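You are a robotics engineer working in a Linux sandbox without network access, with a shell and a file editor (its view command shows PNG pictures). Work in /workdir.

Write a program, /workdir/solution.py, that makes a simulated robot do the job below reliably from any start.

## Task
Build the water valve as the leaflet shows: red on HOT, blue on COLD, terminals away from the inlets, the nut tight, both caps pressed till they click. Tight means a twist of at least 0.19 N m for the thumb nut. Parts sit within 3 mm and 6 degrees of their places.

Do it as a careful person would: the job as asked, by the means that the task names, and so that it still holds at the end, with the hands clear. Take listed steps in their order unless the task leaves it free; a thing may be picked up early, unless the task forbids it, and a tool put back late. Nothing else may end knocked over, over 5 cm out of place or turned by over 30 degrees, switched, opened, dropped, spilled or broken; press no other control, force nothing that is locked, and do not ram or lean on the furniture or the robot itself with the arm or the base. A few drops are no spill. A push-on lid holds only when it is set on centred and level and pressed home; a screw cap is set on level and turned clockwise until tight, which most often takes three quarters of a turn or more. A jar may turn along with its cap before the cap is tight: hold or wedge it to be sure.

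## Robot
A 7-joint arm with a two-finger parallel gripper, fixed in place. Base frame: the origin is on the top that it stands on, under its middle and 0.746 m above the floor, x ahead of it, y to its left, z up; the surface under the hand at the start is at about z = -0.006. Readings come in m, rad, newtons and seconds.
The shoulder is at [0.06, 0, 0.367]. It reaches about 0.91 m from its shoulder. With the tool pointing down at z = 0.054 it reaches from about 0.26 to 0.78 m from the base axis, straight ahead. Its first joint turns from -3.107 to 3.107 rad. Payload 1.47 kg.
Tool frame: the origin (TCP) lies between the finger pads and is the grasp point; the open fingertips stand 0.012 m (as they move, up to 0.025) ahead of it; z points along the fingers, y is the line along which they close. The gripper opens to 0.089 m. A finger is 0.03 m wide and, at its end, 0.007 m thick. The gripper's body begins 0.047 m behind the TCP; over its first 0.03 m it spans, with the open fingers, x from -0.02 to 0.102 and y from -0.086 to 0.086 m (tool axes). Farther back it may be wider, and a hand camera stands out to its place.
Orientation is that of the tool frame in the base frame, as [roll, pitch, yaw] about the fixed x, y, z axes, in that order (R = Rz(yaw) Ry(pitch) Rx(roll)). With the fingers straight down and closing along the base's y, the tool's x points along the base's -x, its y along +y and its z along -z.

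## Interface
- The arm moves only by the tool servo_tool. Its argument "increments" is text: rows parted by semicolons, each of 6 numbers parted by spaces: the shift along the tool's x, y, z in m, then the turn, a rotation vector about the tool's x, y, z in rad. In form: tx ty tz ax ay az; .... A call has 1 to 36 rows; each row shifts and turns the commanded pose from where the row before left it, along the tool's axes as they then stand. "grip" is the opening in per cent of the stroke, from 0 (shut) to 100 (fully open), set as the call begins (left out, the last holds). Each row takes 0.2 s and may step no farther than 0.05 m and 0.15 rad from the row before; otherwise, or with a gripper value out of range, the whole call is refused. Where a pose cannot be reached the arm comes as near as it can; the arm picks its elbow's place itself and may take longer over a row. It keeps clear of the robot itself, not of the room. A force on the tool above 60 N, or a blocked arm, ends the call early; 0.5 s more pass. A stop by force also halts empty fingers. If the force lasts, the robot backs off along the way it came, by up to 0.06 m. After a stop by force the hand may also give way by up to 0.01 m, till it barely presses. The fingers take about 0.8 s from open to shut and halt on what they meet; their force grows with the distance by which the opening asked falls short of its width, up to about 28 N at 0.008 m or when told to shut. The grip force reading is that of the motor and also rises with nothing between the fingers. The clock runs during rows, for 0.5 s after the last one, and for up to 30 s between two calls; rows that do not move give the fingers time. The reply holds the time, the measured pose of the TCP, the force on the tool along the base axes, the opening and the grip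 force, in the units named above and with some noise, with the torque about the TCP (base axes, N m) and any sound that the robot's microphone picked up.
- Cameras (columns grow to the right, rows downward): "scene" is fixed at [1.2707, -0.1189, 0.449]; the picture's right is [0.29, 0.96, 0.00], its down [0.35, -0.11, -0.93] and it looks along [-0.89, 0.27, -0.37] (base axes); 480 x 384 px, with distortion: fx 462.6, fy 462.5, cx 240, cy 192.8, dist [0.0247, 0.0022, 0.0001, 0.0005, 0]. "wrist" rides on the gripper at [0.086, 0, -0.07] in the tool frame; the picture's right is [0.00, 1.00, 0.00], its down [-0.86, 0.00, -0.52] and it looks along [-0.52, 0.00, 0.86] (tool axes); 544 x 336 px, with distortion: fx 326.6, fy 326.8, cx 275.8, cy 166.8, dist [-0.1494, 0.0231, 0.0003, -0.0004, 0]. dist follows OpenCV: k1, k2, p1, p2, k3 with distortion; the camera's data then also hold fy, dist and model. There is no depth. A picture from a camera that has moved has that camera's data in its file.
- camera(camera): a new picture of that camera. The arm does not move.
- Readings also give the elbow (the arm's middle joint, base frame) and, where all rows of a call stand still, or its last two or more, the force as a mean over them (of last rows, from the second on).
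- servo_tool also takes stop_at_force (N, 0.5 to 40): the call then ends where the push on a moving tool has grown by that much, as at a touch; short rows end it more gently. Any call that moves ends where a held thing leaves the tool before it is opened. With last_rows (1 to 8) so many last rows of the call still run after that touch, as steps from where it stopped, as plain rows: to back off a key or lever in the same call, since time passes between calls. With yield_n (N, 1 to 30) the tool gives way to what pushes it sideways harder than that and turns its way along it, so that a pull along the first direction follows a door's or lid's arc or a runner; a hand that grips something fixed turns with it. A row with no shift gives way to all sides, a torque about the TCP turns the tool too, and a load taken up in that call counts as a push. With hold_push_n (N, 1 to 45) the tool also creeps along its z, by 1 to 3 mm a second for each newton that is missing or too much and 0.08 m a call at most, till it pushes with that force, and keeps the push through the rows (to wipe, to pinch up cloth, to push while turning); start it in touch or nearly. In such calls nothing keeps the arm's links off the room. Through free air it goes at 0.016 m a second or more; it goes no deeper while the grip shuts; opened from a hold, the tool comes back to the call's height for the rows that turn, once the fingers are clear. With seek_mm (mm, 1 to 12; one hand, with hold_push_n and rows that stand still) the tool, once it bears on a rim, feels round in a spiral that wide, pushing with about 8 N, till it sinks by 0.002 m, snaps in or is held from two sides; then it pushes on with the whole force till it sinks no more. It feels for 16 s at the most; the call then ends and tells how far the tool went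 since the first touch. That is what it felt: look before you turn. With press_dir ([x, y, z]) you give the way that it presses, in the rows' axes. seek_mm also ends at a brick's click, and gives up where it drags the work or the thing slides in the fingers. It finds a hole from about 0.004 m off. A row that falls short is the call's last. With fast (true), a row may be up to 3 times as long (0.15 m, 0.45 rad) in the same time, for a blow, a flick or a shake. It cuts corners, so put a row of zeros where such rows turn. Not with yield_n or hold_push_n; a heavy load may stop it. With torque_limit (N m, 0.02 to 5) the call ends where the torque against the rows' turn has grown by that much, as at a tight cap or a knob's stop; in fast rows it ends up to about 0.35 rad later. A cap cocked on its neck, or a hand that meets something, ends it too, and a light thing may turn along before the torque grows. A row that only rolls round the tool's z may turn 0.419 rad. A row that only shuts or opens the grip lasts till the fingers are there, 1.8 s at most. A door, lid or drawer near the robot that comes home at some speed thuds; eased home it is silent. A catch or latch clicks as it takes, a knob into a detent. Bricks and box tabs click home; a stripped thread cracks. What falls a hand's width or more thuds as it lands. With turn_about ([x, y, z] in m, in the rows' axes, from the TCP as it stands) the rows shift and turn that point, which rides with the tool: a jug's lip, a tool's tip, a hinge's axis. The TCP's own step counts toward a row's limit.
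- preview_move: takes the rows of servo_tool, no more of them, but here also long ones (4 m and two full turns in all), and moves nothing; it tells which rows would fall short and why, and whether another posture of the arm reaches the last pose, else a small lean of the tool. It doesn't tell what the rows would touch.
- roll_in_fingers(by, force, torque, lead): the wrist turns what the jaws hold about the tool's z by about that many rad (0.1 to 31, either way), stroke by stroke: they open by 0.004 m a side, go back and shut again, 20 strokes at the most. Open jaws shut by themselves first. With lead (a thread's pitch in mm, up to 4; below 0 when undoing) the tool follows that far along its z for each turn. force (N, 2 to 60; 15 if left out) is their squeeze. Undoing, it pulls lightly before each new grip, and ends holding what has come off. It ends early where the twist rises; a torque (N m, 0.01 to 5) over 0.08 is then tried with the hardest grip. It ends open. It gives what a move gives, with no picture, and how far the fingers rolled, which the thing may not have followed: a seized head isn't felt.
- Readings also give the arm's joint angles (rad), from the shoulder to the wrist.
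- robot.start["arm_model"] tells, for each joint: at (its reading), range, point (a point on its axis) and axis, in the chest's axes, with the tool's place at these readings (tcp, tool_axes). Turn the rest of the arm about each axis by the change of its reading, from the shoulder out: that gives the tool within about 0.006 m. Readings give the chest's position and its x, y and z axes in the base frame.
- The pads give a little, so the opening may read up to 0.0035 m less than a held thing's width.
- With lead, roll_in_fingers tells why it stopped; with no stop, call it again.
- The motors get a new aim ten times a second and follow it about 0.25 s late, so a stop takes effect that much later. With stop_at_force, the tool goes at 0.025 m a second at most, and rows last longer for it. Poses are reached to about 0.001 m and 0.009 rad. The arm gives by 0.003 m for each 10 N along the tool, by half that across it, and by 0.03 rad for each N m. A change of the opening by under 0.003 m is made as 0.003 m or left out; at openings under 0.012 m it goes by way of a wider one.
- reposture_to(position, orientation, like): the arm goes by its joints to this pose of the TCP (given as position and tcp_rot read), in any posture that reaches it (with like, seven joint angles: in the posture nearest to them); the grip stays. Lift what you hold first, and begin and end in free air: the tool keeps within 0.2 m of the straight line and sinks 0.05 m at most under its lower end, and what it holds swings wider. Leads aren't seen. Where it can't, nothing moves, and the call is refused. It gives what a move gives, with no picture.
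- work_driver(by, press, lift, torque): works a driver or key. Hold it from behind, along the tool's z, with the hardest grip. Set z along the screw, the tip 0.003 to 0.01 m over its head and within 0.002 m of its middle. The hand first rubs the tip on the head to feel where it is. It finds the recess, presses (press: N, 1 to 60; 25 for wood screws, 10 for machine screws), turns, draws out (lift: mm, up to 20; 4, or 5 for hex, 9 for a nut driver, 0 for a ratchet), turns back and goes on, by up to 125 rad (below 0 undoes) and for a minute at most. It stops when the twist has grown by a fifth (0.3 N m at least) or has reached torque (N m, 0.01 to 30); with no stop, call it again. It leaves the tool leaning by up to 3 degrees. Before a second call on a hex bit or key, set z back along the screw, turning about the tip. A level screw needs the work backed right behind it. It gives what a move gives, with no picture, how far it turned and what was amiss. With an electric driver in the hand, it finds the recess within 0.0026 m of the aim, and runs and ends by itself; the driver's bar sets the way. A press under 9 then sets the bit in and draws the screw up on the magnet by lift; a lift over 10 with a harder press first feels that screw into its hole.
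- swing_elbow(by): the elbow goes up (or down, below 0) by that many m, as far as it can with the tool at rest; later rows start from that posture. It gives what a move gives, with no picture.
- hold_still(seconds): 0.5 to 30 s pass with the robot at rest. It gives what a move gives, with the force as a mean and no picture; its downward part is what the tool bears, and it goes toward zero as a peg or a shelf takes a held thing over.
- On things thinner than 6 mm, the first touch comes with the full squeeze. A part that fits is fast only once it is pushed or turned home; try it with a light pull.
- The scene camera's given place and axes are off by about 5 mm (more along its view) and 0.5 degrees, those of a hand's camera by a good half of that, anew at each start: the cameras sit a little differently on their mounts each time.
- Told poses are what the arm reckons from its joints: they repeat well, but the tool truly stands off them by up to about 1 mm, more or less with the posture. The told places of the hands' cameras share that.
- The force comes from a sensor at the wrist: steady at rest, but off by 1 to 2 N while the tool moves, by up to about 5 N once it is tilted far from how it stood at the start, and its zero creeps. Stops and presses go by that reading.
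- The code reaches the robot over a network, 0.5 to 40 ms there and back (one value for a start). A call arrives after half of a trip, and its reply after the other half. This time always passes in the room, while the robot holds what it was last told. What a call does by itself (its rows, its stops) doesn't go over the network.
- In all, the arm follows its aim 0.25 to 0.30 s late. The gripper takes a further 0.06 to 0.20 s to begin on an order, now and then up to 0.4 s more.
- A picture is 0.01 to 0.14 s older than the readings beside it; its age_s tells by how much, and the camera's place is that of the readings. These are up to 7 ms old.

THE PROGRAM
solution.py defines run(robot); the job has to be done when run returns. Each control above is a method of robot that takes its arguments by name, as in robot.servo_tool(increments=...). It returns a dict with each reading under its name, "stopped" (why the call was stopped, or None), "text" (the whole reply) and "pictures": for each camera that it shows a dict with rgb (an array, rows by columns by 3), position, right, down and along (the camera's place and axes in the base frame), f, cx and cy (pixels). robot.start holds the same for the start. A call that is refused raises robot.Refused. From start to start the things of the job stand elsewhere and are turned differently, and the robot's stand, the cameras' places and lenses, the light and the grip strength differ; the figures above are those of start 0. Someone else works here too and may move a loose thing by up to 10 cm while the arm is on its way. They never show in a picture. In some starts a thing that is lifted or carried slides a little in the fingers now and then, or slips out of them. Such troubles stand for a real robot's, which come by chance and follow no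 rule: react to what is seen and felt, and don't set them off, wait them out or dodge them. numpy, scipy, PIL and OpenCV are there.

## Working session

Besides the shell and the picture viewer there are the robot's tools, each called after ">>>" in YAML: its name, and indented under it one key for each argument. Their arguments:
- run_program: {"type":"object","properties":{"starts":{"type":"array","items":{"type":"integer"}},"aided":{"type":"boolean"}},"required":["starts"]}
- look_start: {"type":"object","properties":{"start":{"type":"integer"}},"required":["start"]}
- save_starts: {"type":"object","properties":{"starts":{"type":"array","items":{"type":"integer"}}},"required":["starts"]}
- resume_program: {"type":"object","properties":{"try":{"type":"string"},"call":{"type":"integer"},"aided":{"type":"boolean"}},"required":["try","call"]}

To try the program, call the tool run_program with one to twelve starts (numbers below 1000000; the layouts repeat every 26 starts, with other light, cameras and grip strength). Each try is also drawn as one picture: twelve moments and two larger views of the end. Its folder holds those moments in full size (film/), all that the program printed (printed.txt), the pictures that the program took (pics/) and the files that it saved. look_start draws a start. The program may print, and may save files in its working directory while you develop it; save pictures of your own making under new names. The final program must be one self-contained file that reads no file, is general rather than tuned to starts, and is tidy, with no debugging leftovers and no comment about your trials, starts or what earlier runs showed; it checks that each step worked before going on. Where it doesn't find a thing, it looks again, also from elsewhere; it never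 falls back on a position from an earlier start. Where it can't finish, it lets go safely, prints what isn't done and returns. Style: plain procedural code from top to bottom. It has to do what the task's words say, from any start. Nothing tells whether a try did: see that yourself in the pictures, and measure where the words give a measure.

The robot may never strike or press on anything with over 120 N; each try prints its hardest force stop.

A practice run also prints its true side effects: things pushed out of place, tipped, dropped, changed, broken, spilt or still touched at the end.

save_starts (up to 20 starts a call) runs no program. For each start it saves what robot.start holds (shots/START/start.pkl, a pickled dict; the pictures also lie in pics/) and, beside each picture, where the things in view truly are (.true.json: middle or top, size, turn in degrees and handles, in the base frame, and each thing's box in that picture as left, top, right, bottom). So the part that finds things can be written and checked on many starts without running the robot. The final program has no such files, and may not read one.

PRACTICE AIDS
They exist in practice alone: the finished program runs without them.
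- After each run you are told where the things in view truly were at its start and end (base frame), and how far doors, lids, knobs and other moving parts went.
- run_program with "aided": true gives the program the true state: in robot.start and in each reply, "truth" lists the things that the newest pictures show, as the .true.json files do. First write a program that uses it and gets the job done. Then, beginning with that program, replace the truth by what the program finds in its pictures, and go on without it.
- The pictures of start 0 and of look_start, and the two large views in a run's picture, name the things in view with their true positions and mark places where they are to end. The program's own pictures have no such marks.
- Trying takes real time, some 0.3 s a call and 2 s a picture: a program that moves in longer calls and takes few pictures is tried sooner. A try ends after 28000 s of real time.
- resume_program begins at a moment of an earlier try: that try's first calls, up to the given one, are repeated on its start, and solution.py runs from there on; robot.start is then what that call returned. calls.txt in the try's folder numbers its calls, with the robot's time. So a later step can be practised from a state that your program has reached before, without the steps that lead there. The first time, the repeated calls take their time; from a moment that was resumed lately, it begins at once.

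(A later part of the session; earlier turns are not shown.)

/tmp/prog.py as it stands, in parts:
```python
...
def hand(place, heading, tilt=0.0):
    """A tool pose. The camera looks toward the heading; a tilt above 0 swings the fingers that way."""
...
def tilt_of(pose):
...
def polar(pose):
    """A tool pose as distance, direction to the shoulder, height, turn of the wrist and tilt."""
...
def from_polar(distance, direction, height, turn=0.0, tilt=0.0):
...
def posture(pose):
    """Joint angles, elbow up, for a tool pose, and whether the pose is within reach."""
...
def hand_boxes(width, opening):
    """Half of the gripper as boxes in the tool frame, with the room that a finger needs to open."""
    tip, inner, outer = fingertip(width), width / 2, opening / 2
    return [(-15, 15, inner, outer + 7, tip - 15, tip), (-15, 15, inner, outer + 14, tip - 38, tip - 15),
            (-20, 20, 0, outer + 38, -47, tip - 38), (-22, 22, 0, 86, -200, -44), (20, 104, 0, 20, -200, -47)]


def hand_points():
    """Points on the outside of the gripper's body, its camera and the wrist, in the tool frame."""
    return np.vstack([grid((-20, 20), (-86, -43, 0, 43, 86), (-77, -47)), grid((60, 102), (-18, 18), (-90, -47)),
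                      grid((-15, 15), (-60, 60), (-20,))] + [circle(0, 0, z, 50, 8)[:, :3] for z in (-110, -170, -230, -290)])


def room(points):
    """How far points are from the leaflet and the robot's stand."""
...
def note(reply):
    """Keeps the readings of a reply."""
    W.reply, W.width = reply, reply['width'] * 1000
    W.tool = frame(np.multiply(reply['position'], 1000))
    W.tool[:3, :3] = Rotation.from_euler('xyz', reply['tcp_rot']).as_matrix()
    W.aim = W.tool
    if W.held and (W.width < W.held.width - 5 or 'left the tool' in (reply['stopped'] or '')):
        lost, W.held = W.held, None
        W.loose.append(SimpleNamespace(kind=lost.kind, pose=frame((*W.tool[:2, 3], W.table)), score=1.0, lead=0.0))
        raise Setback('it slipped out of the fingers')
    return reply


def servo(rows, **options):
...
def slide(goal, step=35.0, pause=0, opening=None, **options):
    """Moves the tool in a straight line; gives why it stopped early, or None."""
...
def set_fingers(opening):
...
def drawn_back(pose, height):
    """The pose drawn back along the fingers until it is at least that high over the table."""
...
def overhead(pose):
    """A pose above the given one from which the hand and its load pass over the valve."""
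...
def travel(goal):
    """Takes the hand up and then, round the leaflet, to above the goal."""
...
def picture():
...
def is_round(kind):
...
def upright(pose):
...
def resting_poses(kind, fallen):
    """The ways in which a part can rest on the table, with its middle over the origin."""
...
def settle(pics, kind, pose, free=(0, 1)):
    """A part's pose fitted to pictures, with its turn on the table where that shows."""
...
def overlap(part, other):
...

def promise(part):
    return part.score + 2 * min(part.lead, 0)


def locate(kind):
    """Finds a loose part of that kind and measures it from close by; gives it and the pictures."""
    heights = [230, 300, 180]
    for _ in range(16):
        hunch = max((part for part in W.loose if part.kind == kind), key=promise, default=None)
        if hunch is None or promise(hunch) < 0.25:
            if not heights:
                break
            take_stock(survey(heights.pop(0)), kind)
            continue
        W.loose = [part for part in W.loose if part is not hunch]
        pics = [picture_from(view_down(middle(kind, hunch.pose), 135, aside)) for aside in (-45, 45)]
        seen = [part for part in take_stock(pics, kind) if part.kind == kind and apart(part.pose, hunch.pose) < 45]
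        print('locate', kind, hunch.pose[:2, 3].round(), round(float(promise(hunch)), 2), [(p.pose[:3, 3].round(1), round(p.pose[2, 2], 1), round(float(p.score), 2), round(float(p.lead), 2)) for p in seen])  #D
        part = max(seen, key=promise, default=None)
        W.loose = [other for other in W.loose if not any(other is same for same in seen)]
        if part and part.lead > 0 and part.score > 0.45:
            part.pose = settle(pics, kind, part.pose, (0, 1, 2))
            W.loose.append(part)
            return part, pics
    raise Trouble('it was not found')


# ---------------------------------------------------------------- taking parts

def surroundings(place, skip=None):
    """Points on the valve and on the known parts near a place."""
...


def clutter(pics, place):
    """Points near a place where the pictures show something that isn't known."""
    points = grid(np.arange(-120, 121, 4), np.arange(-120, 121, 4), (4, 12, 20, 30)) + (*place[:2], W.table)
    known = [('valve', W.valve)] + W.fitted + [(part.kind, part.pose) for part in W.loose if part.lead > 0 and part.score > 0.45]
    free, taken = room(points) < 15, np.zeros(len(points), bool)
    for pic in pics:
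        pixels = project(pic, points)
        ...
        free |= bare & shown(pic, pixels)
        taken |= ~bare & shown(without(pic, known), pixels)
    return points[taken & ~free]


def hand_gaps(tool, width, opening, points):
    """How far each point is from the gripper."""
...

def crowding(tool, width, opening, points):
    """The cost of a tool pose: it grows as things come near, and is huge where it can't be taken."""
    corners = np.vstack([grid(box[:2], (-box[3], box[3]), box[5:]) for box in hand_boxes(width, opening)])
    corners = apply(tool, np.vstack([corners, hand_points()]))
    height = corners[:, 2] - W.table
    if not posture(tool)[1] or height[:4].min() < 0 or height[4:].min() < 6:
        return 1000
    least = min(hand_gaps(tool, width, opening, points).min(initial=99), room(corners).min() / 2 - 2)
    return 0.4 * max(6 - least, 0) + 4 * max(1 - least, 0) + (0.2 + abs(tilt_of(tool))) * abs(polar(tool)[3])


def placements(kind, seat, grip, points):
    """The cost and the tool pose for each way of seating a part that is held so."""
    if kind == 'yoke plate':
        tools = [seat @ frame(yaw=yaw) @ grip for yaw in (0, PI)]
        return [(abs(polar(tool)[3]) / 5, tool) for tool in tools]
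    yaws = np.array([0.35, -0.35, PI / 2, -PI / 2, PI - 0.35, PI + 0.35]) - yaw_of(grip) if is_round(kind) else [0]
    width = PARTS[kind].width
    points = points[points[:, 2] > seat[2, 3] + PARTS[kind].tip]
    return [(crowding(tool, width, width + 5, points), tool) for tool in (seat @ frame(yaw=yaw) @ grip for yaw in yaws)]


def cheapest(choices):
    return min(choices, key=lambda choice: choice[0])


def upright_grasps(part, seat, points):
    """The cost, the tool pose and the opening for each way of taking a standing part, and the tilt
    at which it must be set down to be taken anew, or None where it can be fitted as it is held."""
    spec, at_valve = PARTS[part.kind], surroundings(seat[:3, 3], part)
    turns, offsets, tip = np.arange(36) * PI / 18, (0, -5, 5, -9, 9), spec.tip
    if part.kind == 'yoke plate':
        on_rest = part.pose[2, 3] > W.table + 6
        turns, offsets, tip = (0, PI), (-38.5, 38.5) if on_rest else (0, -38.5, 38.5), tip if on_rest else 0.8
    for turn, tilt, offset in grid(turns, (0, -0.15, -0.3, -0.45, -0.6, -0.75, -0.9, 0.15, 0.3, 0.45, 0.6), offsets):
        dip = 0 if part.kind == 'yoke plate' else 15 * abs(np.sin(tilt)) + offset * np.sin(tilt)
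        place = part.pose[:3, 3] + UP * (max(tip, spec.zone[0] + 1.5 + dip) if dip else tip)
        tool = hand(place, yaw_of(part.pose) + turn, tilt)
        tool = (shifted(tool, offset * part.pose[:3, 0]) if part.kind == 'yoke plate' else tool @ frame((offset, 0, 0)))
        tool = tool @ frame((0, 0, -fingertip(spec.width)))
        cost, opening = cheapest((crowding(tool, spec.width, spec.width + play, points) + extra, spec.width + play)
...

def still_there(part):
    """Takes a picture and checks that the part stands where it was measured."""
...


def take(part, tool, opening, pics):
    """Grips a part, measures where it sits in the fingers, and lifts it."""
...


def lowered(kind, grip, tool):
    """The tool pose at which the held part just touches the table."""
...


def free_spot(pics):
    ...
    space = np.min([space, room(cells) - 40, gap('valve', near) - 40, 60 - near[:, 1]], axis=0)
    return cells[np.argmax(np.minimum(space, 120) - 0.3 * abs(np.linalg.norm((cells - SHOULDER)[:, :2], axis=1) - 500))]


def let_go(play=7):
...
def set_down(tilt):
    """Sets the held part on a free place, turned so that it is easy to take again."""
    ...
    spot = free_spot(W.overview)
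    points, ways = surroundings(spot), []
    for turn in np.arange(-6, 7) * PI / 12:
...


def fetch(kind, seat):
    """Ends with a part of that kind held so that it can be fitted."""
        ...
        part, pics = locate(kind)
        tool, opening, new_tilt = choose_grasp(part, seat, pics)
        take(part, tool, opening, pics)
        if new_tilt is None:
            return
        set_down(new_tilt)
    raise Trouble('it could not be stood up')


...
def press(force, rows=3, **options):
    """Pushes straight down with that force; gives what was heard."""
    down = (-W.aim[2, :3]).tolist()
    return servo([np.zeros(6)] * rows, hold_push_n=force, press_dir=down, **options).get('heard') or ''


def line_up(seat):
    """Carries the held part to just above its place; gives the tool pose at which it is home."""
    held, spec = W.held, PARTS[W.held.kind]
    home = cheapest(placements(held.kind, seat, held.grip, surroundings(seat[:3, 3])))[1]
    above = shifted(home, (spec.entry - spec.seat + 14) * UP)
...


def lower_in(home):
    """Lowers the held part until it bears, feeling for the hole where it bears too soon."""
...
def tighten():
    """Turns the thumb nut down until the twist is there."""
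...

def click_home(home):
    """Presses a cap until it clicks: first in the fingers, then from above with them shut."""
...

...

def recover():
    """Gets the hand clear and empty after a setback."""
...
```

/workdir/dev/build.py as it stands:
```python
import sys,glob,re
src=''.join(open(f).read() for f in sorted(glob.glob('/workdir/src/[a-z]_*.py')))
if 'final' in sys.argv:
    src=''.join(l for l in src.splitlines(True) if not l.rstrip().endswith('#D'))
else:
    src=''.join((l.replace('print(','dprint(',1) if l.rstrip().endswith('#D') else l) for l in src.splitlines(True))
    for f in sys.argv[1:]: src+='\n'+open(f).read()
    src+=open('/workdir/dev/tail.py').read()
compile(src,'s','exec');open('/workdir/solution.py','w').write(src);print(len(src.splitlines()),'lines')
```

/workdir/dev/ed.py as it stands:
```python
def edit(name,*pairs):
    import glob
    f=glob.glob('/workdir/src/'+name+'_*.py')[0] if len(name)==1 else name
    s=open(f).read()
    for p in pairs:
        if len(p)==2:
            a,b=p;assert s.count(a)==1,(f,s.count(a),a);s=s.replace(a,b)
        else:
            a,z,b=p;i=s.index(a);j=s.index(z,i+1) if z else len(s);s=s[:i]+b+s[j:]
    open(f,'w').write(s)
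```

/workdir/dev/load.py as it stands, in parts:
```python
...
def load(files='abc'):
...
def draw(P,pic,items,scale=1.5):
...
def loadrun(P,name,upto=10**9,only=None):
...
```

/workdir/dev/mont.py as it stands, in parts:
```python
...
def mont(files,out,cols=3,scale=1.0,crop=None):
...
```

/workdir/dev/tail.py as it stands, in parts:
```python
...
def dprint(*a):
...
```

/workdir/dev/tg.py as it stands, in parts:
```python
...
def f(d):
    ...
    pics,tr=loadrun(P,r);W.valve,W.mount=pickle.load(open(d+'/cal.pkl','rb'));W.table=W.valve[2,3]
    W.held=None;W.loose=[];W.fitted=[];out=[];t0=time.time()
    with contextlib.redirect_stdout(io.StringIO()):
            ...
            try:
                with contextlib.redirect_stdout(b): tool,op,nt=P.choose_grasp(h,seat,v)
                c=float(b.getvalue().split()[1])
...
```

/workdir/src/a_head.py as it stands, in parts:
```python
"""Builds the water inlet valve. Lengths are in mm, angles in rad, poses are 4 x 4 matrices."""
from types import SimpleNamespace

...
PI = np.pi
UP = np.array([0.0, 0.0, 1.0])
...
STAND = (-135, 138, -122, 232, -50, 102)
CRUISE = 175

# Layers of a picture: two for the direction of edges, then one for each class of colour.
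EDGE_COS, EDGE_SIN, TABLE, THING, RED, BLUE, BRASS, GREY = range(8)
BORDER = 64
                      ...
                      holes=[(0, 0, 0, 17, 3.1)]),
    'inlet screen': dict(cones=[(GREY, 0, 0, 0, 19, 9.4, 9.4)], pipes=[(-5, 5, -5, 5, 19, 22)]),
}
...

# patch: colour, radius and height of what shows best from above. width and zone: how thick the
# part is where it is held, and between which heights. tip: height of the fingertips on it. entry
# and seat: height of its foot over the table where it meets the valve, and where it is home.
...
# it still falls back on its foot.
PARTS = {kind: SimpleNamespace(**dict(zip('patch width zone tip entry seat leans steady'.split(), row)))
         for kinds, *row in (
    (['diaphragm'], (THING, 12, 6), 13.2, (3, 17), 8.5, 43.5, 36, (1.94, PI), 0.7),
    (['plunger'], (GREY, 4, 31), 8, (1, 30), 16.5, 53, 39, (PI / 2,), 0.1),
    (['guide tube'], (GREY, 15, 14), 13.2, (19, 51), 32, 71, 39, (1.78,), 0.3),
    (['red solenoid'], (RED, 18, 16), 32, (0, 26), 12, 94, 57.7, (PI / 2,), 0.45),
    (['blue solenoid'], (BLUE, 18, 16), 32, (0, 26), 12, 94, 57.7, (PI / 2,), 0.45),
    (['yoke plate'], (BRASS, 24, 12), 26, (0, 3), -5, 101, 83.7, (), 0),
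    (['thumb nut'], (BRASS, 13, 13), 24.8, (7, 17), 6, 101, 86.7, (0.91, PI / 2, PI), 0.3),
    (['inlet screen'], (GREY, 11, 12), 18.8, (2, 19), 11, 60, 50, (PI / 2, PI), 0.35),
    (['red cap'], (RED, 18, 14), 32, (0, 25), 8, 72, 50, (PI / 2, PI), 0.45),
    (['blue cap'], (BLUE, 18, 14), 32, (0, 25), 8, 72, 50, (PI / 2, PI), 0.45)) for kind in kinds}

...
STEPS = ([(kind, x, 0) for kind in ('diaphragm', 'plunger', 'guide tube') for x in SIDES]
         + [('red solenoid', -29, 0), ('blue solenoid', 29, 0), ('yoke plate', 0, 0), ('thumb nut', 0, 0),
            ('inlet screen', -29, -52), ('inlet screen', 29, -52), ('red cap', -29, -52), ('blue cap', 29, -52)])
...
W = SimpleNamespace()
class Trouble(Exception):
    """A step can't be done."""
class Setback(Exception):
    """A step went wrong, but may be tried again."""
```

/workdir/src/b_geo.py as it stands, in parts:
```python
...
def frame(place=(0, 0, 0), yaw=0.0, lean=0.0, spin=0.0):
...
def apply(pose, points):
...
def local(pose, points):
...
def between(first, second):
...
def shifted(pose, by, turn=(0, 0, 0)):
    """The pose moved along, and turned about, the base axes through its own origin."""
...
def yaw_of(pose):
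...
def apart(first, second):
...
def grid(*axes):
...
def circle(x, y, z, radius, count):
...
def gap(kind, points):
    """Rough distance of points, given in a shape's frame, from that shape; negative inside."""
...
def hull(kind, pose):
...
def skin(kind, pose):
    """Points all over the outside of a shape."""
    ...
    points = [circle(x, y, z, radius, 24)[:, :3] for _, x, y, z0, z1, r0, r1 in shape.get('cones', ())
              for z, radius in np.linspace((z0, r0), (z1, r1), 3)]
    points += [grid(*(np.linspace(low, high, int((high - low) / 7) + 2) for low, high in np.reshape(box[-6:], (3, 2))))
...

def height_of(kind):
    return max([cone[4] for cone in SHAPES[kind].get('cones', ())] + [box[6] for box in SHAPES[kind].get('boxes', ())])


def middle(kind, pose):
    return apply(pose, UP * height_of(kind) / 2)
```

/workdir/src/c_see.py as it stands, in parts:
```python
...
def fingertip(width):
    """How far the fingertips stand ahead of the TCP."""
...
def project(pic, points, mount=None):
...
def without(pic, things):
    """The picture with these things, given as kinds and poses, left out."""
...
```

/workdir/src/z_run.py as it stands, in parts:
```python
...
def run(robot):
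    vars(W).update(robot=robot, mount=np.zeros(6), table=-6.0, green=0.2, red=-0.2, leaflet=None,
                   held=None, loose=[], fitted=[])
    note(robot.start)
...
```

```bash
cd /workdir/dev; python3 held.py 015_start6 114 150 leaflet | cut -c1-130 | sed 's/  */ /g' | awk 'NR%1==0' | tail -28 | cut -c1-100; python3 - <<'E'
from load import *
from mont import mont
P=load('abcdefg');W=P.W
pics,tr=loadrun(P,'015_start6',only=lambda n,s:n in(128,133,139,142))
ims=[]
for p in pics:
    im=draw(P,p,[],1.3)
    for z in(0,100,200):
      for q in P.project(p,P.apply(W.leaflet,P.grid(np.arange(-210,211,5),(z*0.51,),(z,)))):
        if abs(q).max()<2000: cv2.circle(im,tuple((q*1.3).astype(int).tolist()),1,(255,0,255),-1)
    ims.append(im)
mont(ims,'/tmp/m.png',2)
print([t for t in tr if t['name']=='leaflet'],W.leaflet[:3,3])
E
```

```text
120 servo 166.9 [408. 51. 172.] in tool [147.1 -24.2 103. ] [0.582, 0.079, 0.129] -54.0 0 0.0887 0.0
121 repos 168.6 [411. -38. 172.] in tool [ 146.4 -113.6 102.7] [0.582, 0.079, 0.129] -54.0 0 0.0887 
122 servo 170.6 [411. -38. 132.] in tool [ 160.8 -112.9 66.5] [0.582, 0.079, 0.129] -54.0 0 0.0887 0
123 camer 170.6 [411. -38. 132.] in tool [ 160.8 -112.9 66.5] [0.582, 0.079, 0.129] -54.0 0 0.0887 0
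124 servo 173.7 [410. -38. 132.] in tool [ 161.1 -113.1 66.6] [0.582, 0.079, 0.129] -54.0 0 0.0887 0
125 servo 174.9 [410. -38. 171.] in tool [ 147.1 -113.7 102.9] [0.582, 0.079, 0.129] -54.0 0 0.0887 
126 repos 176.9 [467. 63. 172.] in tool [ 91.7 -11. 81.8] [0.582, 0.079, 0.129] -54.0 0 0.0887 0.1 
127 servo 178.1 [468. 63. 132.] in tool [106.3 -11.4 44.3] [0.582, 0.079, 0.129] -54.0 0 0.0887 0.0 
128 camer 178.1 [468. 63. 132.] in tool [106.3 -11.4 44.3] [0.582, 0.079, 0.129] -54.0 0 0.0887 0.0 
129 servo 178.9 [467. 63. 132.] in tool [106.6 -11.2 44.4] [0.582, 0.079, 0.129] -54.0 0 0.0887 0.1 
130 servo 179.9 [467. 63. 171.] in tool [ 92.7 -10.4 80.7] [0.582, 0.079, 0.129] -54.0 0 0.0887 0.1 
131 repos 181.7 [472. -27. 172.] in tool [ 91.4 -101. 82.1] [0.582, 0.079, 0.129] -54.0 0 0.0887 0.0
132 servo 182.9 [471. -27. 132.] in tool [ 106.3 -100.8 44.4] [0.582, 0.079, 0.129] -54.0 0 0.0887 0
133 camer 182.9 [471. -27. 132.] in tool [ 106.3 -100.8 44.4] [0.582, 0.079, 0.129] -54.0 0 0.0887 0
134 servo 187.9 [471. -27. 132.] in tool [ 106.3 -100.9 44.6] [0.582, 0.079, 0.129] -54.0 0 0.0887 0
135 servo 188.9 [471. -27. 172.] in tool [ 92.1 -101.2 81.7] [0.582, 0.079, 0.129] -54.0 0 0.0887 0.
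136 repos 192.9 [487. 13. 172.] in tool [-115.1 -10.3 42.3] [0.582, 0.079, 0.129] -54.0 0 0.0887 0.0
137 servo 194.1 [488. 13. 96.] in tool [-115. -9.9 -32.7] [0.582, 0.079, 0.129] -54.0 0 0.042 0.0 
138 servo 196.5 [487. 13. 56.] in tool [-115.2 -10.4 -72.5] [0.582, 0.079, 0.129] -54.0 0 0.042 0.1 
139 camer 196.5 [487. 13. 56.] in tool [-115.2 -10.4 -72.5] [0.582, 0.079, 0.129] -54.0 0 0.042 0.1 
140 servo 198.2 [487. 13. 56.] in tool [-115.2 -10.4 -72.5] [0.582, 0.079, 0.129] -54.0 0 0.026 0.2 
141 servo 200.2 [487. 13. 30.] in tool [-115.1 -10.7 -99. ] [0.582, 0.079, 0.129] -54.0 0 0.026 0.1 
142 camer 200.2 [487. 13. 30.] in tool [-115.1 -10.7 -99. ] [0.582, 0.079, 0.129] -54.0 0 0.026 0.1 
143 servo 201.8 [487. 13. 30.] in tool [-115.3 -10.7 -98.7] [0.582, 0.079, 0.129] -54.0 0 0.0127 28.
144 camer 201.8 [487. 13. 30.] in tool [-115.3 -10.7 -98.7] [0.582, 0.079, 0.129] -54.0 0 0.0127 28.
145 servo 203.7 [487. 13. 90.] in tool [-123.6 -11.3 -39.5] [0.589, 0.084, 0.129] -54.0 0 0.0127 27.
146 servo 204.9 [486. 13. 171.] in tool [-124.2 -11.3 41.9] [0.589, 0.084, 0.129] -54.0 0 0.0127 27.
147 repos 208.3 [ 455. -146. 172.] in tool [ -2.9 -266.4 43.7] [0.589, 0.084, 0.129] -54.0 0 0.0127 
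[{'name': 'leaflet', 'centre': [0.582, 0.079, 0.129], 'size': [0.42, 0.193, 0.265], 'yaw': -54.0, 'tilt': 0, 'foot_top_z': [-0.004, 0.262]}, {'name': 'leaflet', 'centre': [0.589, 0.084, 0.129], 'size': [0.42, 0.193, 0.265], 'yaw': -54.0, 'tilt': 0, 'foot_top_z': [-0.004, 0.262]}] [510.63  26.08  -3.5 ]
```

View /tmp/m.png

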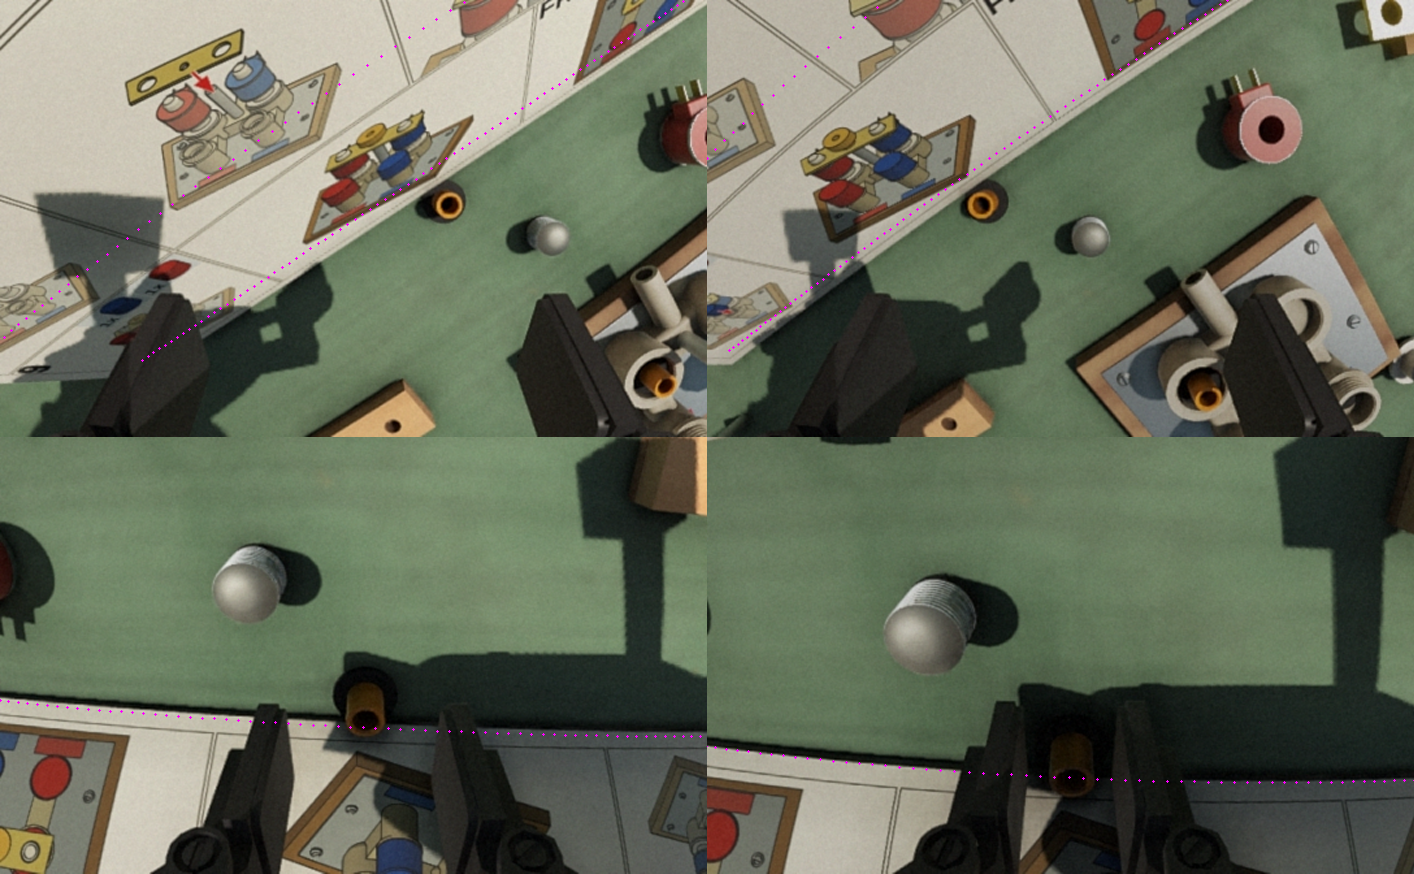

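```bash
cd /workdir/dev; python3 - <<'E'
from ed import edit
edit('a',("pipes=[(-5, 5, -5, 5, 19, 22)]","pipes=[(-3, 3, -3, 3, 19, 22.6)]"),
("width and zone: how thick the\n# part is where it is held, and between which heights. tip: height of the fingertips on it. entry","width: how thick the part is\n# where it is held. shoulder: the height that the fingers must stay over. tip: height of their ends. entry"),
("'patch width zone tip","'patch width shoulder tip"),
("13.2, (3, 17),","13.2, 3,"),("8, (1, 30),","8, 0,"),("13.2, (19, 51),","13.2, 19,"),("(RED, 18, 16), 32, (0, 26),","(RED, 18, 16), 32, 0,"),("(BLUE, 18, 16), 32, (0, 26),","(BLUE, 18, 16), 32, 0,"),
("26, (0, 3), -5","26, -12, -5"),("24.8, (7, 17),","24.8, 0,"),("18.8, (2, 19),","18.8, 0,"),("(RED, 18, 14), 32, (0, 25),","(RED, 18, 14), 32, 0,"),("(BLUE, 18, 14), 32, (0, 25),","(BLUE, 18, 14), 32, 0,"))
edit('b',("np.linspace((z0, r0), (z1, r1), 3)]","np.linspace((z0, r0), (z1, r1), int((z1 - z0) / 2.5) + 2)]"),
('def height_of','def middle','''@cache
def height_of(kind):
    return skin(kind, np.eye(4))[:, 2].max()


'''))
edit('a',("from types import","from functools import cache\nfrom types import"))
edit('d',("(-22, 22, 0, 86, -200, -44), (20, 104, 0, 20, -200, -47)]","(-22, 22, 0, 86, -200, -44), (20, 104, 0, 20, -200, -47),\n            (-50, 50, 0, 50, -300, -105), (-115, 0, 0, 70, -300, -205)]"))
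edit('e',('def promise(part):','def locate','''def promise(part):
    """How likely it is that a part is what and where it seems, and can be taken."""
    misses = sum(apart(part.pose, tool) < 25 for tool in W.misses)
    return part.score + 2 * min(part.lead, 0) - 0.06 * misses


'''),
('''            part.pose = settle(pics, kind, part.pose, (0, 1, 2))
            W.loose.append(part)
            return part, pics
''','''            W.loose.append(part)
            if promise(part) >= min(0.6, max(promise(other) for other in W.loose if other.kind == kind)):
                part.pose = settle(pics, kind, part.pose, (0, 1, 2))
                return part, pics
'''))
edit('f',('def surroundings','def clutter','''def known_things(skip=None):
    """Kinds and poses of the valve and of the parts that are surely there."""
    return [('valve', W.valve)] + W.fitted + [(part.kind, part.pose) for part in W.loose
                                              if part is not skip and part.lead > 0 and part.score > 0.45]


def surroundings(skip=None):
    return np.vstack([skin(kind, pose) for kind, pose in known_things(skip)])


'''),
("    known = [('valve', W.valve)] + W.fitted + [(part.kind, part.pose) for part in W.loose if part.lead > 0 and part.score > 0.45]\n",""),
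("without(pic, known)","without(pic, known_things())"),
('def crowding','def still_there','''def crowding(tool, width, opening, points):
    """The cost of a tool pose: it grows as things come near, and is infinite where it can't be taken."""
    corners = np.vstack([grid(box[:2], (-box[3], box[3]), box[5:]) for box in hand_boxes(width, opening)[:5]])
    corners = apply(tool, np.vstack([corners, hand_points()]))
    height = corners[:, 2] - W.table
    if not posture(tool)[1] or height[:4].min() < 0 or height[4:].min() < 3:
        return np.inf
    least = min(hand_gaps(tool, width, opening, points).min(initial=99), room(corners).min() / 2)
    return 0.4 * max(6 - least, 0) + 4 * max(1 - least, 0) + (0.2 + 2 * abs(tilt_of(tool))) * abs(polar(tool)[3])


def cheapest(choices):
    return min(choices, key=lambda choice: choice[0])


def placement(kind, seat, grip):
    """The cost and the tool pose of the best way to seat a part that is held with that grip."""
    if kind == 'yoke plate':
        return cheapest((abs(polar(tool)[3]) / 5, tool) for tool in (seat @ frame(yaw=yaw) @ grip for yaw in (0, PI)))
    yaws = np.array([0.35, -0.35, PI / 2, -PI / 2, PI - 0.35, PI + 0.35]) - yaw_of(grip) if is_round(kind) else [0]
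    width, points = PARTS[kind].width, np.vstack([skin(*thing) for thing in [('valve', W.valve)] + W.fitted])
    points = points[points[:, 2] > seat[2, 3] + PARTS[kind].tip + 4]
    return cheapest((crowding(tool, width, width + 5, points), tool) for tool in (seat @ frame(yaw=yaw) @ grip for yaw in yaws))


def upright_grasps(part):
    """Ways to take a standing part: a first cost, the pose of the fingertips, and the tilt at which
    the part must be set down to be taken anew, or None where it can be fitted as it is held."""
    spec, foot = PARTS[part.kind], part.pose[:3, 3]
    if part.kind == 'yoke plate':
        on_rest = foot[2] > W.table + 6
        for turn, tilt, offset in grid((0, PI), TILTS, (-38.5, 38.5) if on_rest else (0, -38.5, 38.5, -50, 50)):
            place = apply(part.pose, (offset, 0, 0))
            place[2] = max(foot[2] + spec.tip, W.table + 0.1 + 15 * abs(np.sin(tilt)))
            yield 3 * abs(tilt) + 0.08 * abs(offset), hand(place, yaw_of(part.pose) + turn, tilt), None
        return
    for turn, tilt, offset in grid(np.arange(36) * PI / 18, TILTS, (0, -5, 5, -9, 9)):
        dip = 15 * abs(np.sin(tilt)) + offset * np.sin(tilt)
        tips = hand(foot + max(spec.tip, spec.shoulder + 2 + dip) * UP, yaw_of(part.pose) + turn, tilt) @ frame((offset, 0, 0))
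        if tilt == 0 and not (offset and part.kind == 'thumb nut'):
            yield 0.1 * abs(offset), tips, None
        yield 7 + 3 * abs(tilt) + 0.1 * abs(offset), tips, tilt


def fallen_grasps(part):
    """The same for a part that lies on another face. A change of tilt stands it up, or lays it down
    when it is upside down; where there is no room for that, it is first moved to a free place."""
    axis, floor = part.pose[:3, 2], max(hull(part.kind, part.pose)[:, 2].min(), W.table)
    capsized = axis[2] < -0.9
    heights = height_of(part.kind) * np.array([0.5, 0.3, 0.7, 0.12, 0.88])
    ups = [hand((0, 0, 0), 0, tilt)[2, :3] for tilt in TILTS]
    for turn, tilt, height, offset in grid(np.arange(24), TILTS, heights, (0, -7, 7, -11, 11)):
        in_line = turn % (2 if capsized else 12) == 0
        if not in_line and (height != heights[0] or abs(tilt) > 0.7):
            continue
        tips = hand(apply(part.pose, height * UP), np.arctan2(axis[1], axis[0]) + turn * PI / 12, tilt) @ frame((offset, 0, 0))
        depth = min((tips[2, 3] - 15 * abs(np.sin(tilt)) - floor - 1) / np.cos(tilt), 10)
        if depth < 1:
            continue
        tips = tips @ frame((0, 0, depth))
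        cost = 0.05 * abs(offset) + 0.05 * abs(height - heights[0])
        yield cost + 14 + 3 * abs(tilt), tips, tilt
        for new_tilt, up in zip(TILTS, ups) if in_line else ():
            lean = np.arccos(np.clip(up @ (axis @ tips[:3, :3]), -1, 1))
            if lean < (1.9 if capsized else PARTS[part.kind].steady):
                yield cost + 6 * abs(lean - PI / 2 * capsized) + abs(tilt) + abs(new_tilt), tips, new_tilt


def bite(tips, own):
    """How wide a part is between the pads, where its middle lies across them, and how deep they hold it."""
    near = local(tips, own)
    inside = np.minimum(15 - abs(near[:, 0]), -near[:, 2])
    covered = inside >= min(-1.5, inside.max())
    across, inside = near[covered, 1], inside[covered]
    low, high = across.min(), across.max()
    return high - low, (low + high) / 2, min(inside[across < low + 0.4].max(), inside[across > high - 0.4].max())


def choose_grasp(part, seat, pics):
    """The best way to take a part."""
    kind, own = part.kind, skin(part.kind, part.pose)
    points, unknown = surroundings(part), clutter(pics, part.pose[:3, 3])
    points = points[np.linalg.norm(points - part.pose[:3, 3], axis=1) < 70 + 6 * (points[:, 2] - W.table)]
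    best = SimpleNamespace(cost=60, tool=None)
    for cost, tips, new_tilt in sorted((upright_grasps if upright(part.pose) else fallen_grasps)(part), key=lambda way: way[0]):
        if cost >= best.cost:
            break
        width, centre, depth = bite(tips, own)
        tool = tips @ frame((0, centre, -fingertip(width)))
        grip = between(part.pose, tool)
        cost += 0.3 * max(7 - depth, 0) + 9 * (depth < 1.8) + 20 * (upright(part.pose) and abs(width - PARTS[kind].width) > 1)
        cost += 3 * sum(apart(tool, miss) < 25 and np.linalg.norm((tool - miss)[:3, :3]) < 0.5 for miss in W.misses)
        if cost >= best.cost or not posture(tool)[1]:
            continue
        if new_tilt is not None:
            cost += crowding(shifted(lowered(kind, grip, from_polar(STAGE, PI, 0, 0, new_tilt)), -0.5 * UP), width, width, points[:0])
        if cost < best.cost:
            extra, opening = cheapest((crowding(tool, width, width + play, points) + price, width + play)
                                      for play, price in ((13, 0), (7, 0.8)))
            cost += extra + min(0.15 * (hand_gaps(tool, width, opening, unknown) < 3).sum(), 15)
        if cost < best.cost and new_tilt is None:
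            cost += placement(kind, seat, grip)[0]
        if cost < best.cost:
            best = SimpleNamespace(cost=cost, tool=tool, width=width, opening=opening, new_tilt=new_tilt)
    if best.tool is None:
        raise Trouble('the fingers can not get at it')
    print('grasp', round(best.cost, 1), 'polar', polar(best.tool), 'grip', between(best.tool, part.pose)[:3, 3], 'yaw', round(yaw_of(between(part.pose, best.tool)), 2), np.array([best.width, best.opening]), best.new_tilt, len(unknown))  #D
    return best


'''),
('def take(','def lowered','''def take(part, grasp, pics):
    """Grips a part, measures where it sits in the fingers, and lifts it."""
    kind, tool = part.kind, grasp.tool
    top = hull(kind, part.pose)[:, 2].max() - W.table
    ready = drawn_back(tool, top + 42 + 15 * abs(np.sin(tilt_of(tool))))
    W.misses.append(tool)
    travel(ready)
    slide(drawn_back(ready, 100), opening=grasp.opening, pause=2)
    stopped = slide(ready, step=5, stop_at_force=5)
    pics = pics + [still_there(part)]
    stopped = stopped or slide(tool @ frame((0, 0, -4)), step=4, stop_at_force=4) or slide(tool, step=1, stop_at_force=2.5)
    if stopped and W.tool[2, 3] > tool[2, 3] + 3:
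        raise Setback('the fingers met something on the way down')
    if stopped:
        slide(shifted(W.aim, 0.6 * UP))
    pose = settle(pics + [still_there(part)], kind, part.pose, (0, 1, 2))
    set_fingers(0)
    width = W.width
    if not (grasp.width - 4 if upright(part.pose) else 4) < width < grasp.width + (2 if upright(part.pose) else 6):
        set_fingers(max(grasp.opening, width + 8))
        raise Setback(f'the fingers shut to {width:.0f} mm')
    centre = bite(W.tool @ frame((0, 0, fingertip(width))), skin(kind, pose))[1]
    gripped = shifted(pose, -centre * W.tool[:3, 1])
    if not is_round(kind) and upright(pose):
        gripped = settle([picture()], kind, gripped)
    print('  held', between(W.tool, part.pose)[:3, 3], between(W.tool, pose)[:3, 3], between(W.tool, gripped)[:3, 3], np.round([yaw_of(between(part.pose, p)) for p in (pose, gripped)], 3), round(W.width, 1))  #D
    W.misses.pop()
    W.loose = [other for other in W.loose if other is not part and not overlap(part, other)]
    W.held = SimpleNamespace(kind=kind, width=width, grip=between(gripped, W.tool))
    lift = max(height for height in (8, 20, 40, 60) if height == 8 or posture(shifted(W.aim, height * UP))[1])
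    slide(shifted(W.aim, lift * UP), step=10)


'''),
("axis=1) - 500))]","axis=1) - STAGE))]"),("surroundings(spot), []","surroundings(), []"),
('''        tool, opening, new_tilt = choose_grasp(part, seat, pics)
        take(part, tool, opening, pics)
        if new_tilt is None:
            return
        set_down(new_tilt)
''','''        grasp = choose_grasp(part, seat, pics)
        take(part, grasp, pics)
        if grasp.new_tilt is None:
            return
        set_down(grasp.new_tilt)
'''))
edit('a',("CRUISE = 175\n","CRUISE = 175\nSTAGE = 480\nTILTS = (0, -0.15, -0.3, -0.45, -0.6, -0.8, -1, 0.15, 0.3, 0.45, 0.6)\n"))
edit('d',("def hand_points():","@cache\ndef hand_points():"))
edit('z',("held=None,","held=None, misses=[],"))
edit('g',("cheapest(placements(held.kind, seat, held.grip, surroundings(seat[:3, 3])))[1]","placement(held.kind, seat, held.grip)[1]"),
('def click_home','def recover','''def touch_top(kind, seat):
    """Sets the fingertips on a fitted part; gives the tool pose at which they touch it when it is home."""
    opening = 0 if is_round(kind) else 18
    top = hand(apply(seat, (height_of(kind) + fingertip(opening)) * UP), yaw_of(W.aim))
    slide(shifted(W.aim, (top[2, 3] + 24 - W.aim[2, 3]) * UP), step=10)
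    slide(shifted(top, 20 * UP), step=10, opening=opening, pause=3)
    slide(shifted(top, -6 * UP), step=1.5, stop_at_force=2.5)
    return top


def click_home():
    """Presses on a cap, harder and harder, until it clicks."""
    for force in (20, 32, 45, 45):
        if 'snap' not in W.heard:
            press(force, rows=10)
            print('  press', W.reply['contact_force'], W.reply['stopped'], W.heard)  #D
    if 'snap' not in W.heard:
        raise Trouble('it did not click')


def fit(kind, seat):
    """Puts the held part in its place, lets go and feels that it sits there."""
    home = line_up(seat)
    W.heard = ''
    lower_in(home)
    if kind == 'thumb nut':
        tighten()
    else:
        let_go(5)
    top = touch_top(kind, seat)
    print('  top', W.tool[:3, 3] - top[:3, 3])  #D
    if W.tool[2, 3] > top[2, 3] + 2.5:
        press(8, seek_mm=2)
        print('  rub', W.tool[:3, 3] - top[:3, 3], W.reply['stopped'])  #D
    rise = W.tool[2, 3] - top[2, 3]
    if rise < -4:
        raise Setback('it is not in its place')
    if rise > 2.5:
        raise Trouble('it sits too high')
    if kind.endswith('cap'):
        click_home()
    slide(shifted(top, 20 * UP), step=5)
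    W.fitted.append((kind, seat))


'''),
('''    """Pushes straight down with that force; gives what was heard."""
    down = (-W.aim[2, :3]).tolist()
    return servo([np.zeros(6)] * rows, hold_push_n=force, press_dir=down, **options).get('heard') or \'\'
''','''    """Pushes straight down with that force."""
    servo([np.zeros(6)] * rows, hold_push_n=force, press_dir=(-W.aim[2, :3]).tolist(), **options)
'''))
edit('d',("    W.aim = W.tool\n    if W.held","    W.aim, W.heard = W.tool, W.heard + str(reply.get('heard') or '')\n    if W.held"))
edit('z',("held=None,","heard='', held=None,"))
E
cat > drop.py <<'E'
_rng = np.random.default_rng()
_do = do_step
_bad = []
def do_step(kind, seat):
    try:
        try:
            fetch(kind, seat)
            where = polar(overhead(W.aim)); where[0] = np.clip(where[0], 330, 600); where[3] = _rng.uniform(-.5, .5); where[4] = _rng.uniform(-1, 0.5)
            where[2] = W.table + _rng.uniform(110, 170)
            pose = from_polar(*where)
            while gap('valve', local(W.valve, np.array([*pose[:2, 3], W.table + 5]))) < 50 or room(apply(pose, hand_points())).min() < 40:
                where[1] -= 0.05; pose = from_polar(*where)
            travel(pose); slide(pose)
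            W.held = None; set_fingers(89)
            W.loose.append(SimpleNamespace(kind=kind, pose=frame((*W.tool[:2, 3], W.table)), score=1.0, lead=0.0))
            dprint('DROP', kind)
        except Setback as why:
            dprint('SETBACK0', why); recover()
        if _bad:
            for i in range(6):
                try: fetch(kind, seat); set_down(0); break
                except Setback as why: dprint('SETBACK', why); recover()
            else: raise Trouble('often')
            W.fitted.append((kind, seat))
        else: _do(kind, seat)
        dprint('DONE', kind)
    except (Trouble, Setback) as why:
        dprint('FAILED', kind, why); print('FAILED', kind, why); _bad.append(kind); W.fitted.append((kind, seat))
        try: recover()
        except Setback: pass
E
python3 build.py drop.py; rm -f ../runs/*/stock.pkl; sed -i 's/W.held=None;/W.held=None;W.misses=[];/; s/tool,op,nt=P.choose_grasp(h,seat,v)/g=P.choose_grasp(h,seat,v);tool,op,nt=g.tool,g.opening,g.new_tilt/' tg.py; cat > tf.py <<'E'
from load import *
P=load('abcdefg');W=P.W
pics,tr=loadrun(P,'015_start0',upto=0);W.loose=[];W.fitted=[];W.misses=[];W.held=None
for kind,x,y in P.STEPS[::2]+[P.STEPS[9]]:
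    seat=W.valve@P.frame((x,y,P.PARTS[kind].seat))
    ps=P.resting_poses(kind,True)
    for pose in [p for p in ps if abs(p[1,2])<0.01 and abs(p[0,1])<(2 if kind!='yoke plate' else .01)]+[ps[5*(3 if 'sol' in kind else 1)]]:
        part=P.SimpleNamespace(kind=kind,pose=P.shifted(pose,(530,-60,0)),score=1,lead=1);t=time.time()
        print(kind[:9],part.pose[:3,2].round(1),end=' ')
        try: P.choose_grasp(part,seat,[])
        except P.Trouble as e: print(e)
        if time.time()-t>2: print('   slow',round(time.time()-t,1))
E
OMP_NUM_THREADS=1 python3 tf.py | sed 's/  */ /g; s/yaw [-0-9.]* //'
```

```text
1279 lines
diaphragm [ 0.9 0. -0.4] grasp 6.5 polar [483.46 3.02 23.27 0.12 0.3 ] grip [-11.87 -0. 21.34] [24. 37.] -1 0
diaphragm [-0.9 0. -0.4] grasp 14.0 polar [473.81 3.01 19.95 0.13 0. ] grip [ 7.93 -0. 13.56] [24. 37.] 0.0 0
diaphragm [ 0. 0. -1.] grasp 3.1 polar [488.69 3.02 24. 0.12 0.45] grip [-7.89 -0. 18.14] [24. 37.] -1 0
diaphragm [ 0.2 0.9 -0.4] grasp 7.5 polar [475.22 3.03 23.27 1.42 0.3 ] grip [-11.87 0. 21.34] [24. 37.] -1 0
plunger [1. 0. 0.] grasp 14.6 polar [473.81 3.01 19.65 -1.44 0. ] grip [ 0. 16. 21.55] [32. 45.] 0.0 0
plunger [-1. 0. 0.] grasp 14.6 polar [473.81 3.01 19.65 -1.44 0. ] grip [ -0. -16. 21.55] [32. 45.] 0.0 0
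plunger [0.3 1. 0. ] grasp 14.4 polar [473.81 3.01 19.65 -0.13 0. ] grip [ 0. 16. 21.55] [32. 45.] 0.0 0
guide tub [ 1. 0. -0.2] grasp 4.8 polar [472.96 3.01 23.86 0.13 0.6 ] grip [-14.43 -0. 25.03] [32. 45.] -1 0
guide tub [-1. 0. -0.2] grasp 4.2 polar [448.56 3.01 21.12 0.13 -1. ] grip [20.08 -0. 49.35] [13.2 26.2] 0.6 0
guide tub [ 0.3 0.9 -0.2] grasp 6.6 polar [473.7 3.01 23.86 1.44 0.6 ] grip [-14.43 -0. 25.03] [32. 45.] -1 0
red solen [1. 0. 0.] grasp 3.5 polar [484.03 3.03 22.55 0.11 0.45] grip [-16.39 7.53 21.67] [46.94 59.94] -1 0
red solen [1. 0. 0.] grasp 2.2 polar [488.29 3.02 23.83 0.12 0.6 ] grip [-15.02 -0. 26.91] [32. 45.] -1 0
red solen [ 1. -0. 0.] grasp 3.6 polar [485.9 3. 22.55 0.14 0.45] grip [-16.39 -7.53 21.67] [46.94 59.94] -1 0
red solen [-1. 0. 0.] grasp 2.9 polar [459.24 2.99 20.28 0.15 -1. ] grip [ 7.02 -7.53 29.66] [46.94 59.94] 0.6 0
red solen [-1. 0. 0.] grasp 2.1 polar [457. 3.01 20.99 0.13 -1. ] grip [ 7.02 -0. 31.09] [32. 45.] 0.6 0
red solen [-1. 0. 0.] grasp 2.8 polar [457.27 3.03 20.28 0.11 -1. ] grip [ 7.02 7.53 29.66] [46.94 59.94] 0.6 0
red solen [0.3 1. 0. ] grasp 5.0 polar [468.01 3.04 22.55 1.41 0.45] grip [-16.39 7.53 21.67] [46.94 59.94] -1 0
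yoke plat [0. 0. 1.] grasp 1.3 polar [473.81 3.01 18.98 0.13 0. ] grip [ 0. -0. 24.88] [26. 39.] None 0
yoke plat [0. 0. 1.] grasp 1.5 polar [473.81 3.01 18.98 0.78 0. ] grip [ 0. 0. 24.88] [26. 39.] None 0
inlet scr [1. 0. 0.] grasp 2.9 polar [488.17 3.02 24.1 0.12 0.45] grip [-14.25 -0. 29.76] [18.8 31.8] -1 0
inlet scr [-1. 0. 0.] grasp 2.6 polar [454.83 3.01 21.21 0.13 -1. ] grip [ 1.55 -0. 35.19] [18.8 31.8] 0.6 0
inlet scr [ 0. 0. -1.] grasp 2.7 polar [491.59 3.02 24.17 0.12 0.6 ] grip [-8.53 -0. 19.25] [18.8 31.8] -1 0
inlet scr [0.3 1. 0. ] grasp 4.3 polar [475.37 3.04 23.38 1.41 0.3 ] grip [-15.11 0. 25.49] [18.8 31.8] -1 0
red cap [1. 0. 0.] grasp 2.2 polar [488.22 3.02 23.83 0.12 0.6 ] grip [-14.79 -0. 26.76] [32. 45.] -1 0
red cap [-1. 0. 0.] grasp 2.1 polar [457. 3.01 20.99 0.13 -1. ] grip [ 6.92 -0. 30.92] [32. 45.] 0.6 0
red cap [ 0. 0. -1.] grasp 1.9 polar [485.31 3.02 23.83 0.12 0.6 ] grip [-7.23 -0. 9.95] [32. 45.] -1 0
red cap [0.3 1. 0. ] grasp 4.0 polar [475.53 3.04 23.73 1.41 0.45] grip [-16.14 0. 22.93] [32. 45.] -1 0
thumb nut [0.8 0. 0.6] grasp 1.1 polar [486.85 3.02 24.05 0.12 0.6 ] grip [-2.59 -0. 31.37] [24.8 37.8] -0.3 0
thumb nut [-0.8 0. 0.6] grasp 1.1 polar [460.78 3.01 24.05 0.13 -0.6 ] grip [ 2.59 -0. 31.37] [24.8 37.8] 0.3 0
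thumb nut [1. 0. 0.] grasp 3.0 polar [492.14 3.02 24.05 0.12 0.6 ] grip [-12.35 -0. 29.72] [24.8 37.8] -1 0
thumb nut [-1. 0. 0.] grasp 3.9 polar [457.66 3.01 21.13 0.13 -1. ] grip [ 1.08 -0. 28.77] [24.8 37.8] 0.3 0
thumb nut [ 0. 0. -1.] grasp 3.9 polar [463.29 3.01 21.13 0.13 -1. ] grip [-2.71 -0. 14.35] [24.8 37.8] 0.3 0
thumb nut [0.2 0.8 0.6] grasp 2.4 polar [475.59 3.04 23.63 1.41 0. ] grip [-18.81 0. 24. ] [24.8 37.8] -0.8 0
```

```bash
cd /workdir/dev; python3 - <<'E'
from ed import edit
edit('f',("(0, -7, 7, -11, 11)):","(0, -7, 7, -11, 11, -13, 13)):"),("- floor - 1) / np.cos","- floor - 0.8) / np.cos"))
E
OMP_NUM_THREADS=1 python3 tf.py | sed 's/  */ /g; s/yaw [-0-9.]* //' | grep "plun\|diap\|slow"; python3 build.py drop.py; python3 - <<'E'
from load import *
from mont import mont
P=load('abcdefg');W=P.W
pics,tr=loadrun(P,'015_start6',only=lambda n,s:n in(182,187,171,174))
ims=[]
for p in pics:
    c=P.project(p,np.array([340,215,0.]) if p.n>180 else np.array([334,193.5,12.])).astype(int)
    ims.append(cv2.resize(np.pad(p.rgb,((45,45),(45,45),(0,0)))[c[1]:c[1]+90,c[0]:c[0]+90,::-1],None,fx=4,fy=4,interpolation=cv2.INTER_CUBIC))
mont(ims,'/tmp/m.png',4)
E
```

```text
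diaphragm [ 0.9 0. -0.4] grasp 6.4 polar [483.4 3.02 23.07 0.12 0.3 ] grip [-11.87 -0. 21.14] [24. 37.] -1 0
diaphragm [-0.9 0. -0.4] grasp 7.7 polar [461.74 3.01 20.95 0.13 -1. ] grip [-1.39 -0. 24.78] [24. 37.] 0.3 0
diaphragm [ 0. 0. -1.] grasp 3.0 polar [488.59 3.02 23.8 0.12 0.45] grip [-7.89 -0. 17.91] [24. 37.] -1 0
diaphragm [ 0.2 0.9 -0.4] grasp 7.5 polar [475.21 3.03 23.07 1.42 0.3 ] grip [-11.87 0. 21.14] [24. 37.] -1 0
plunger [1. 0. 0.] grasp 4.4 polar [490.04 3.02 23.71 0.12 0.6 ] grip [-12.24 -0. 39.4 ] [ 8. 21.] -1 0
plunger [-1. 0. 0.] grasp 4.4 polar [456.22 3.01 20.84 0.13 -1. ] grip [-0.9 -0. 40.68] [ 8. 21.] 0.6 0
plunger [0.3 1. 0. ] grasp 6.2 polar [476.29 3.05 23.71 1.4 0.6 ] grip [-12.24 -0. 39.4 ] [ 8. 21.] -1 0
1279 lines
```

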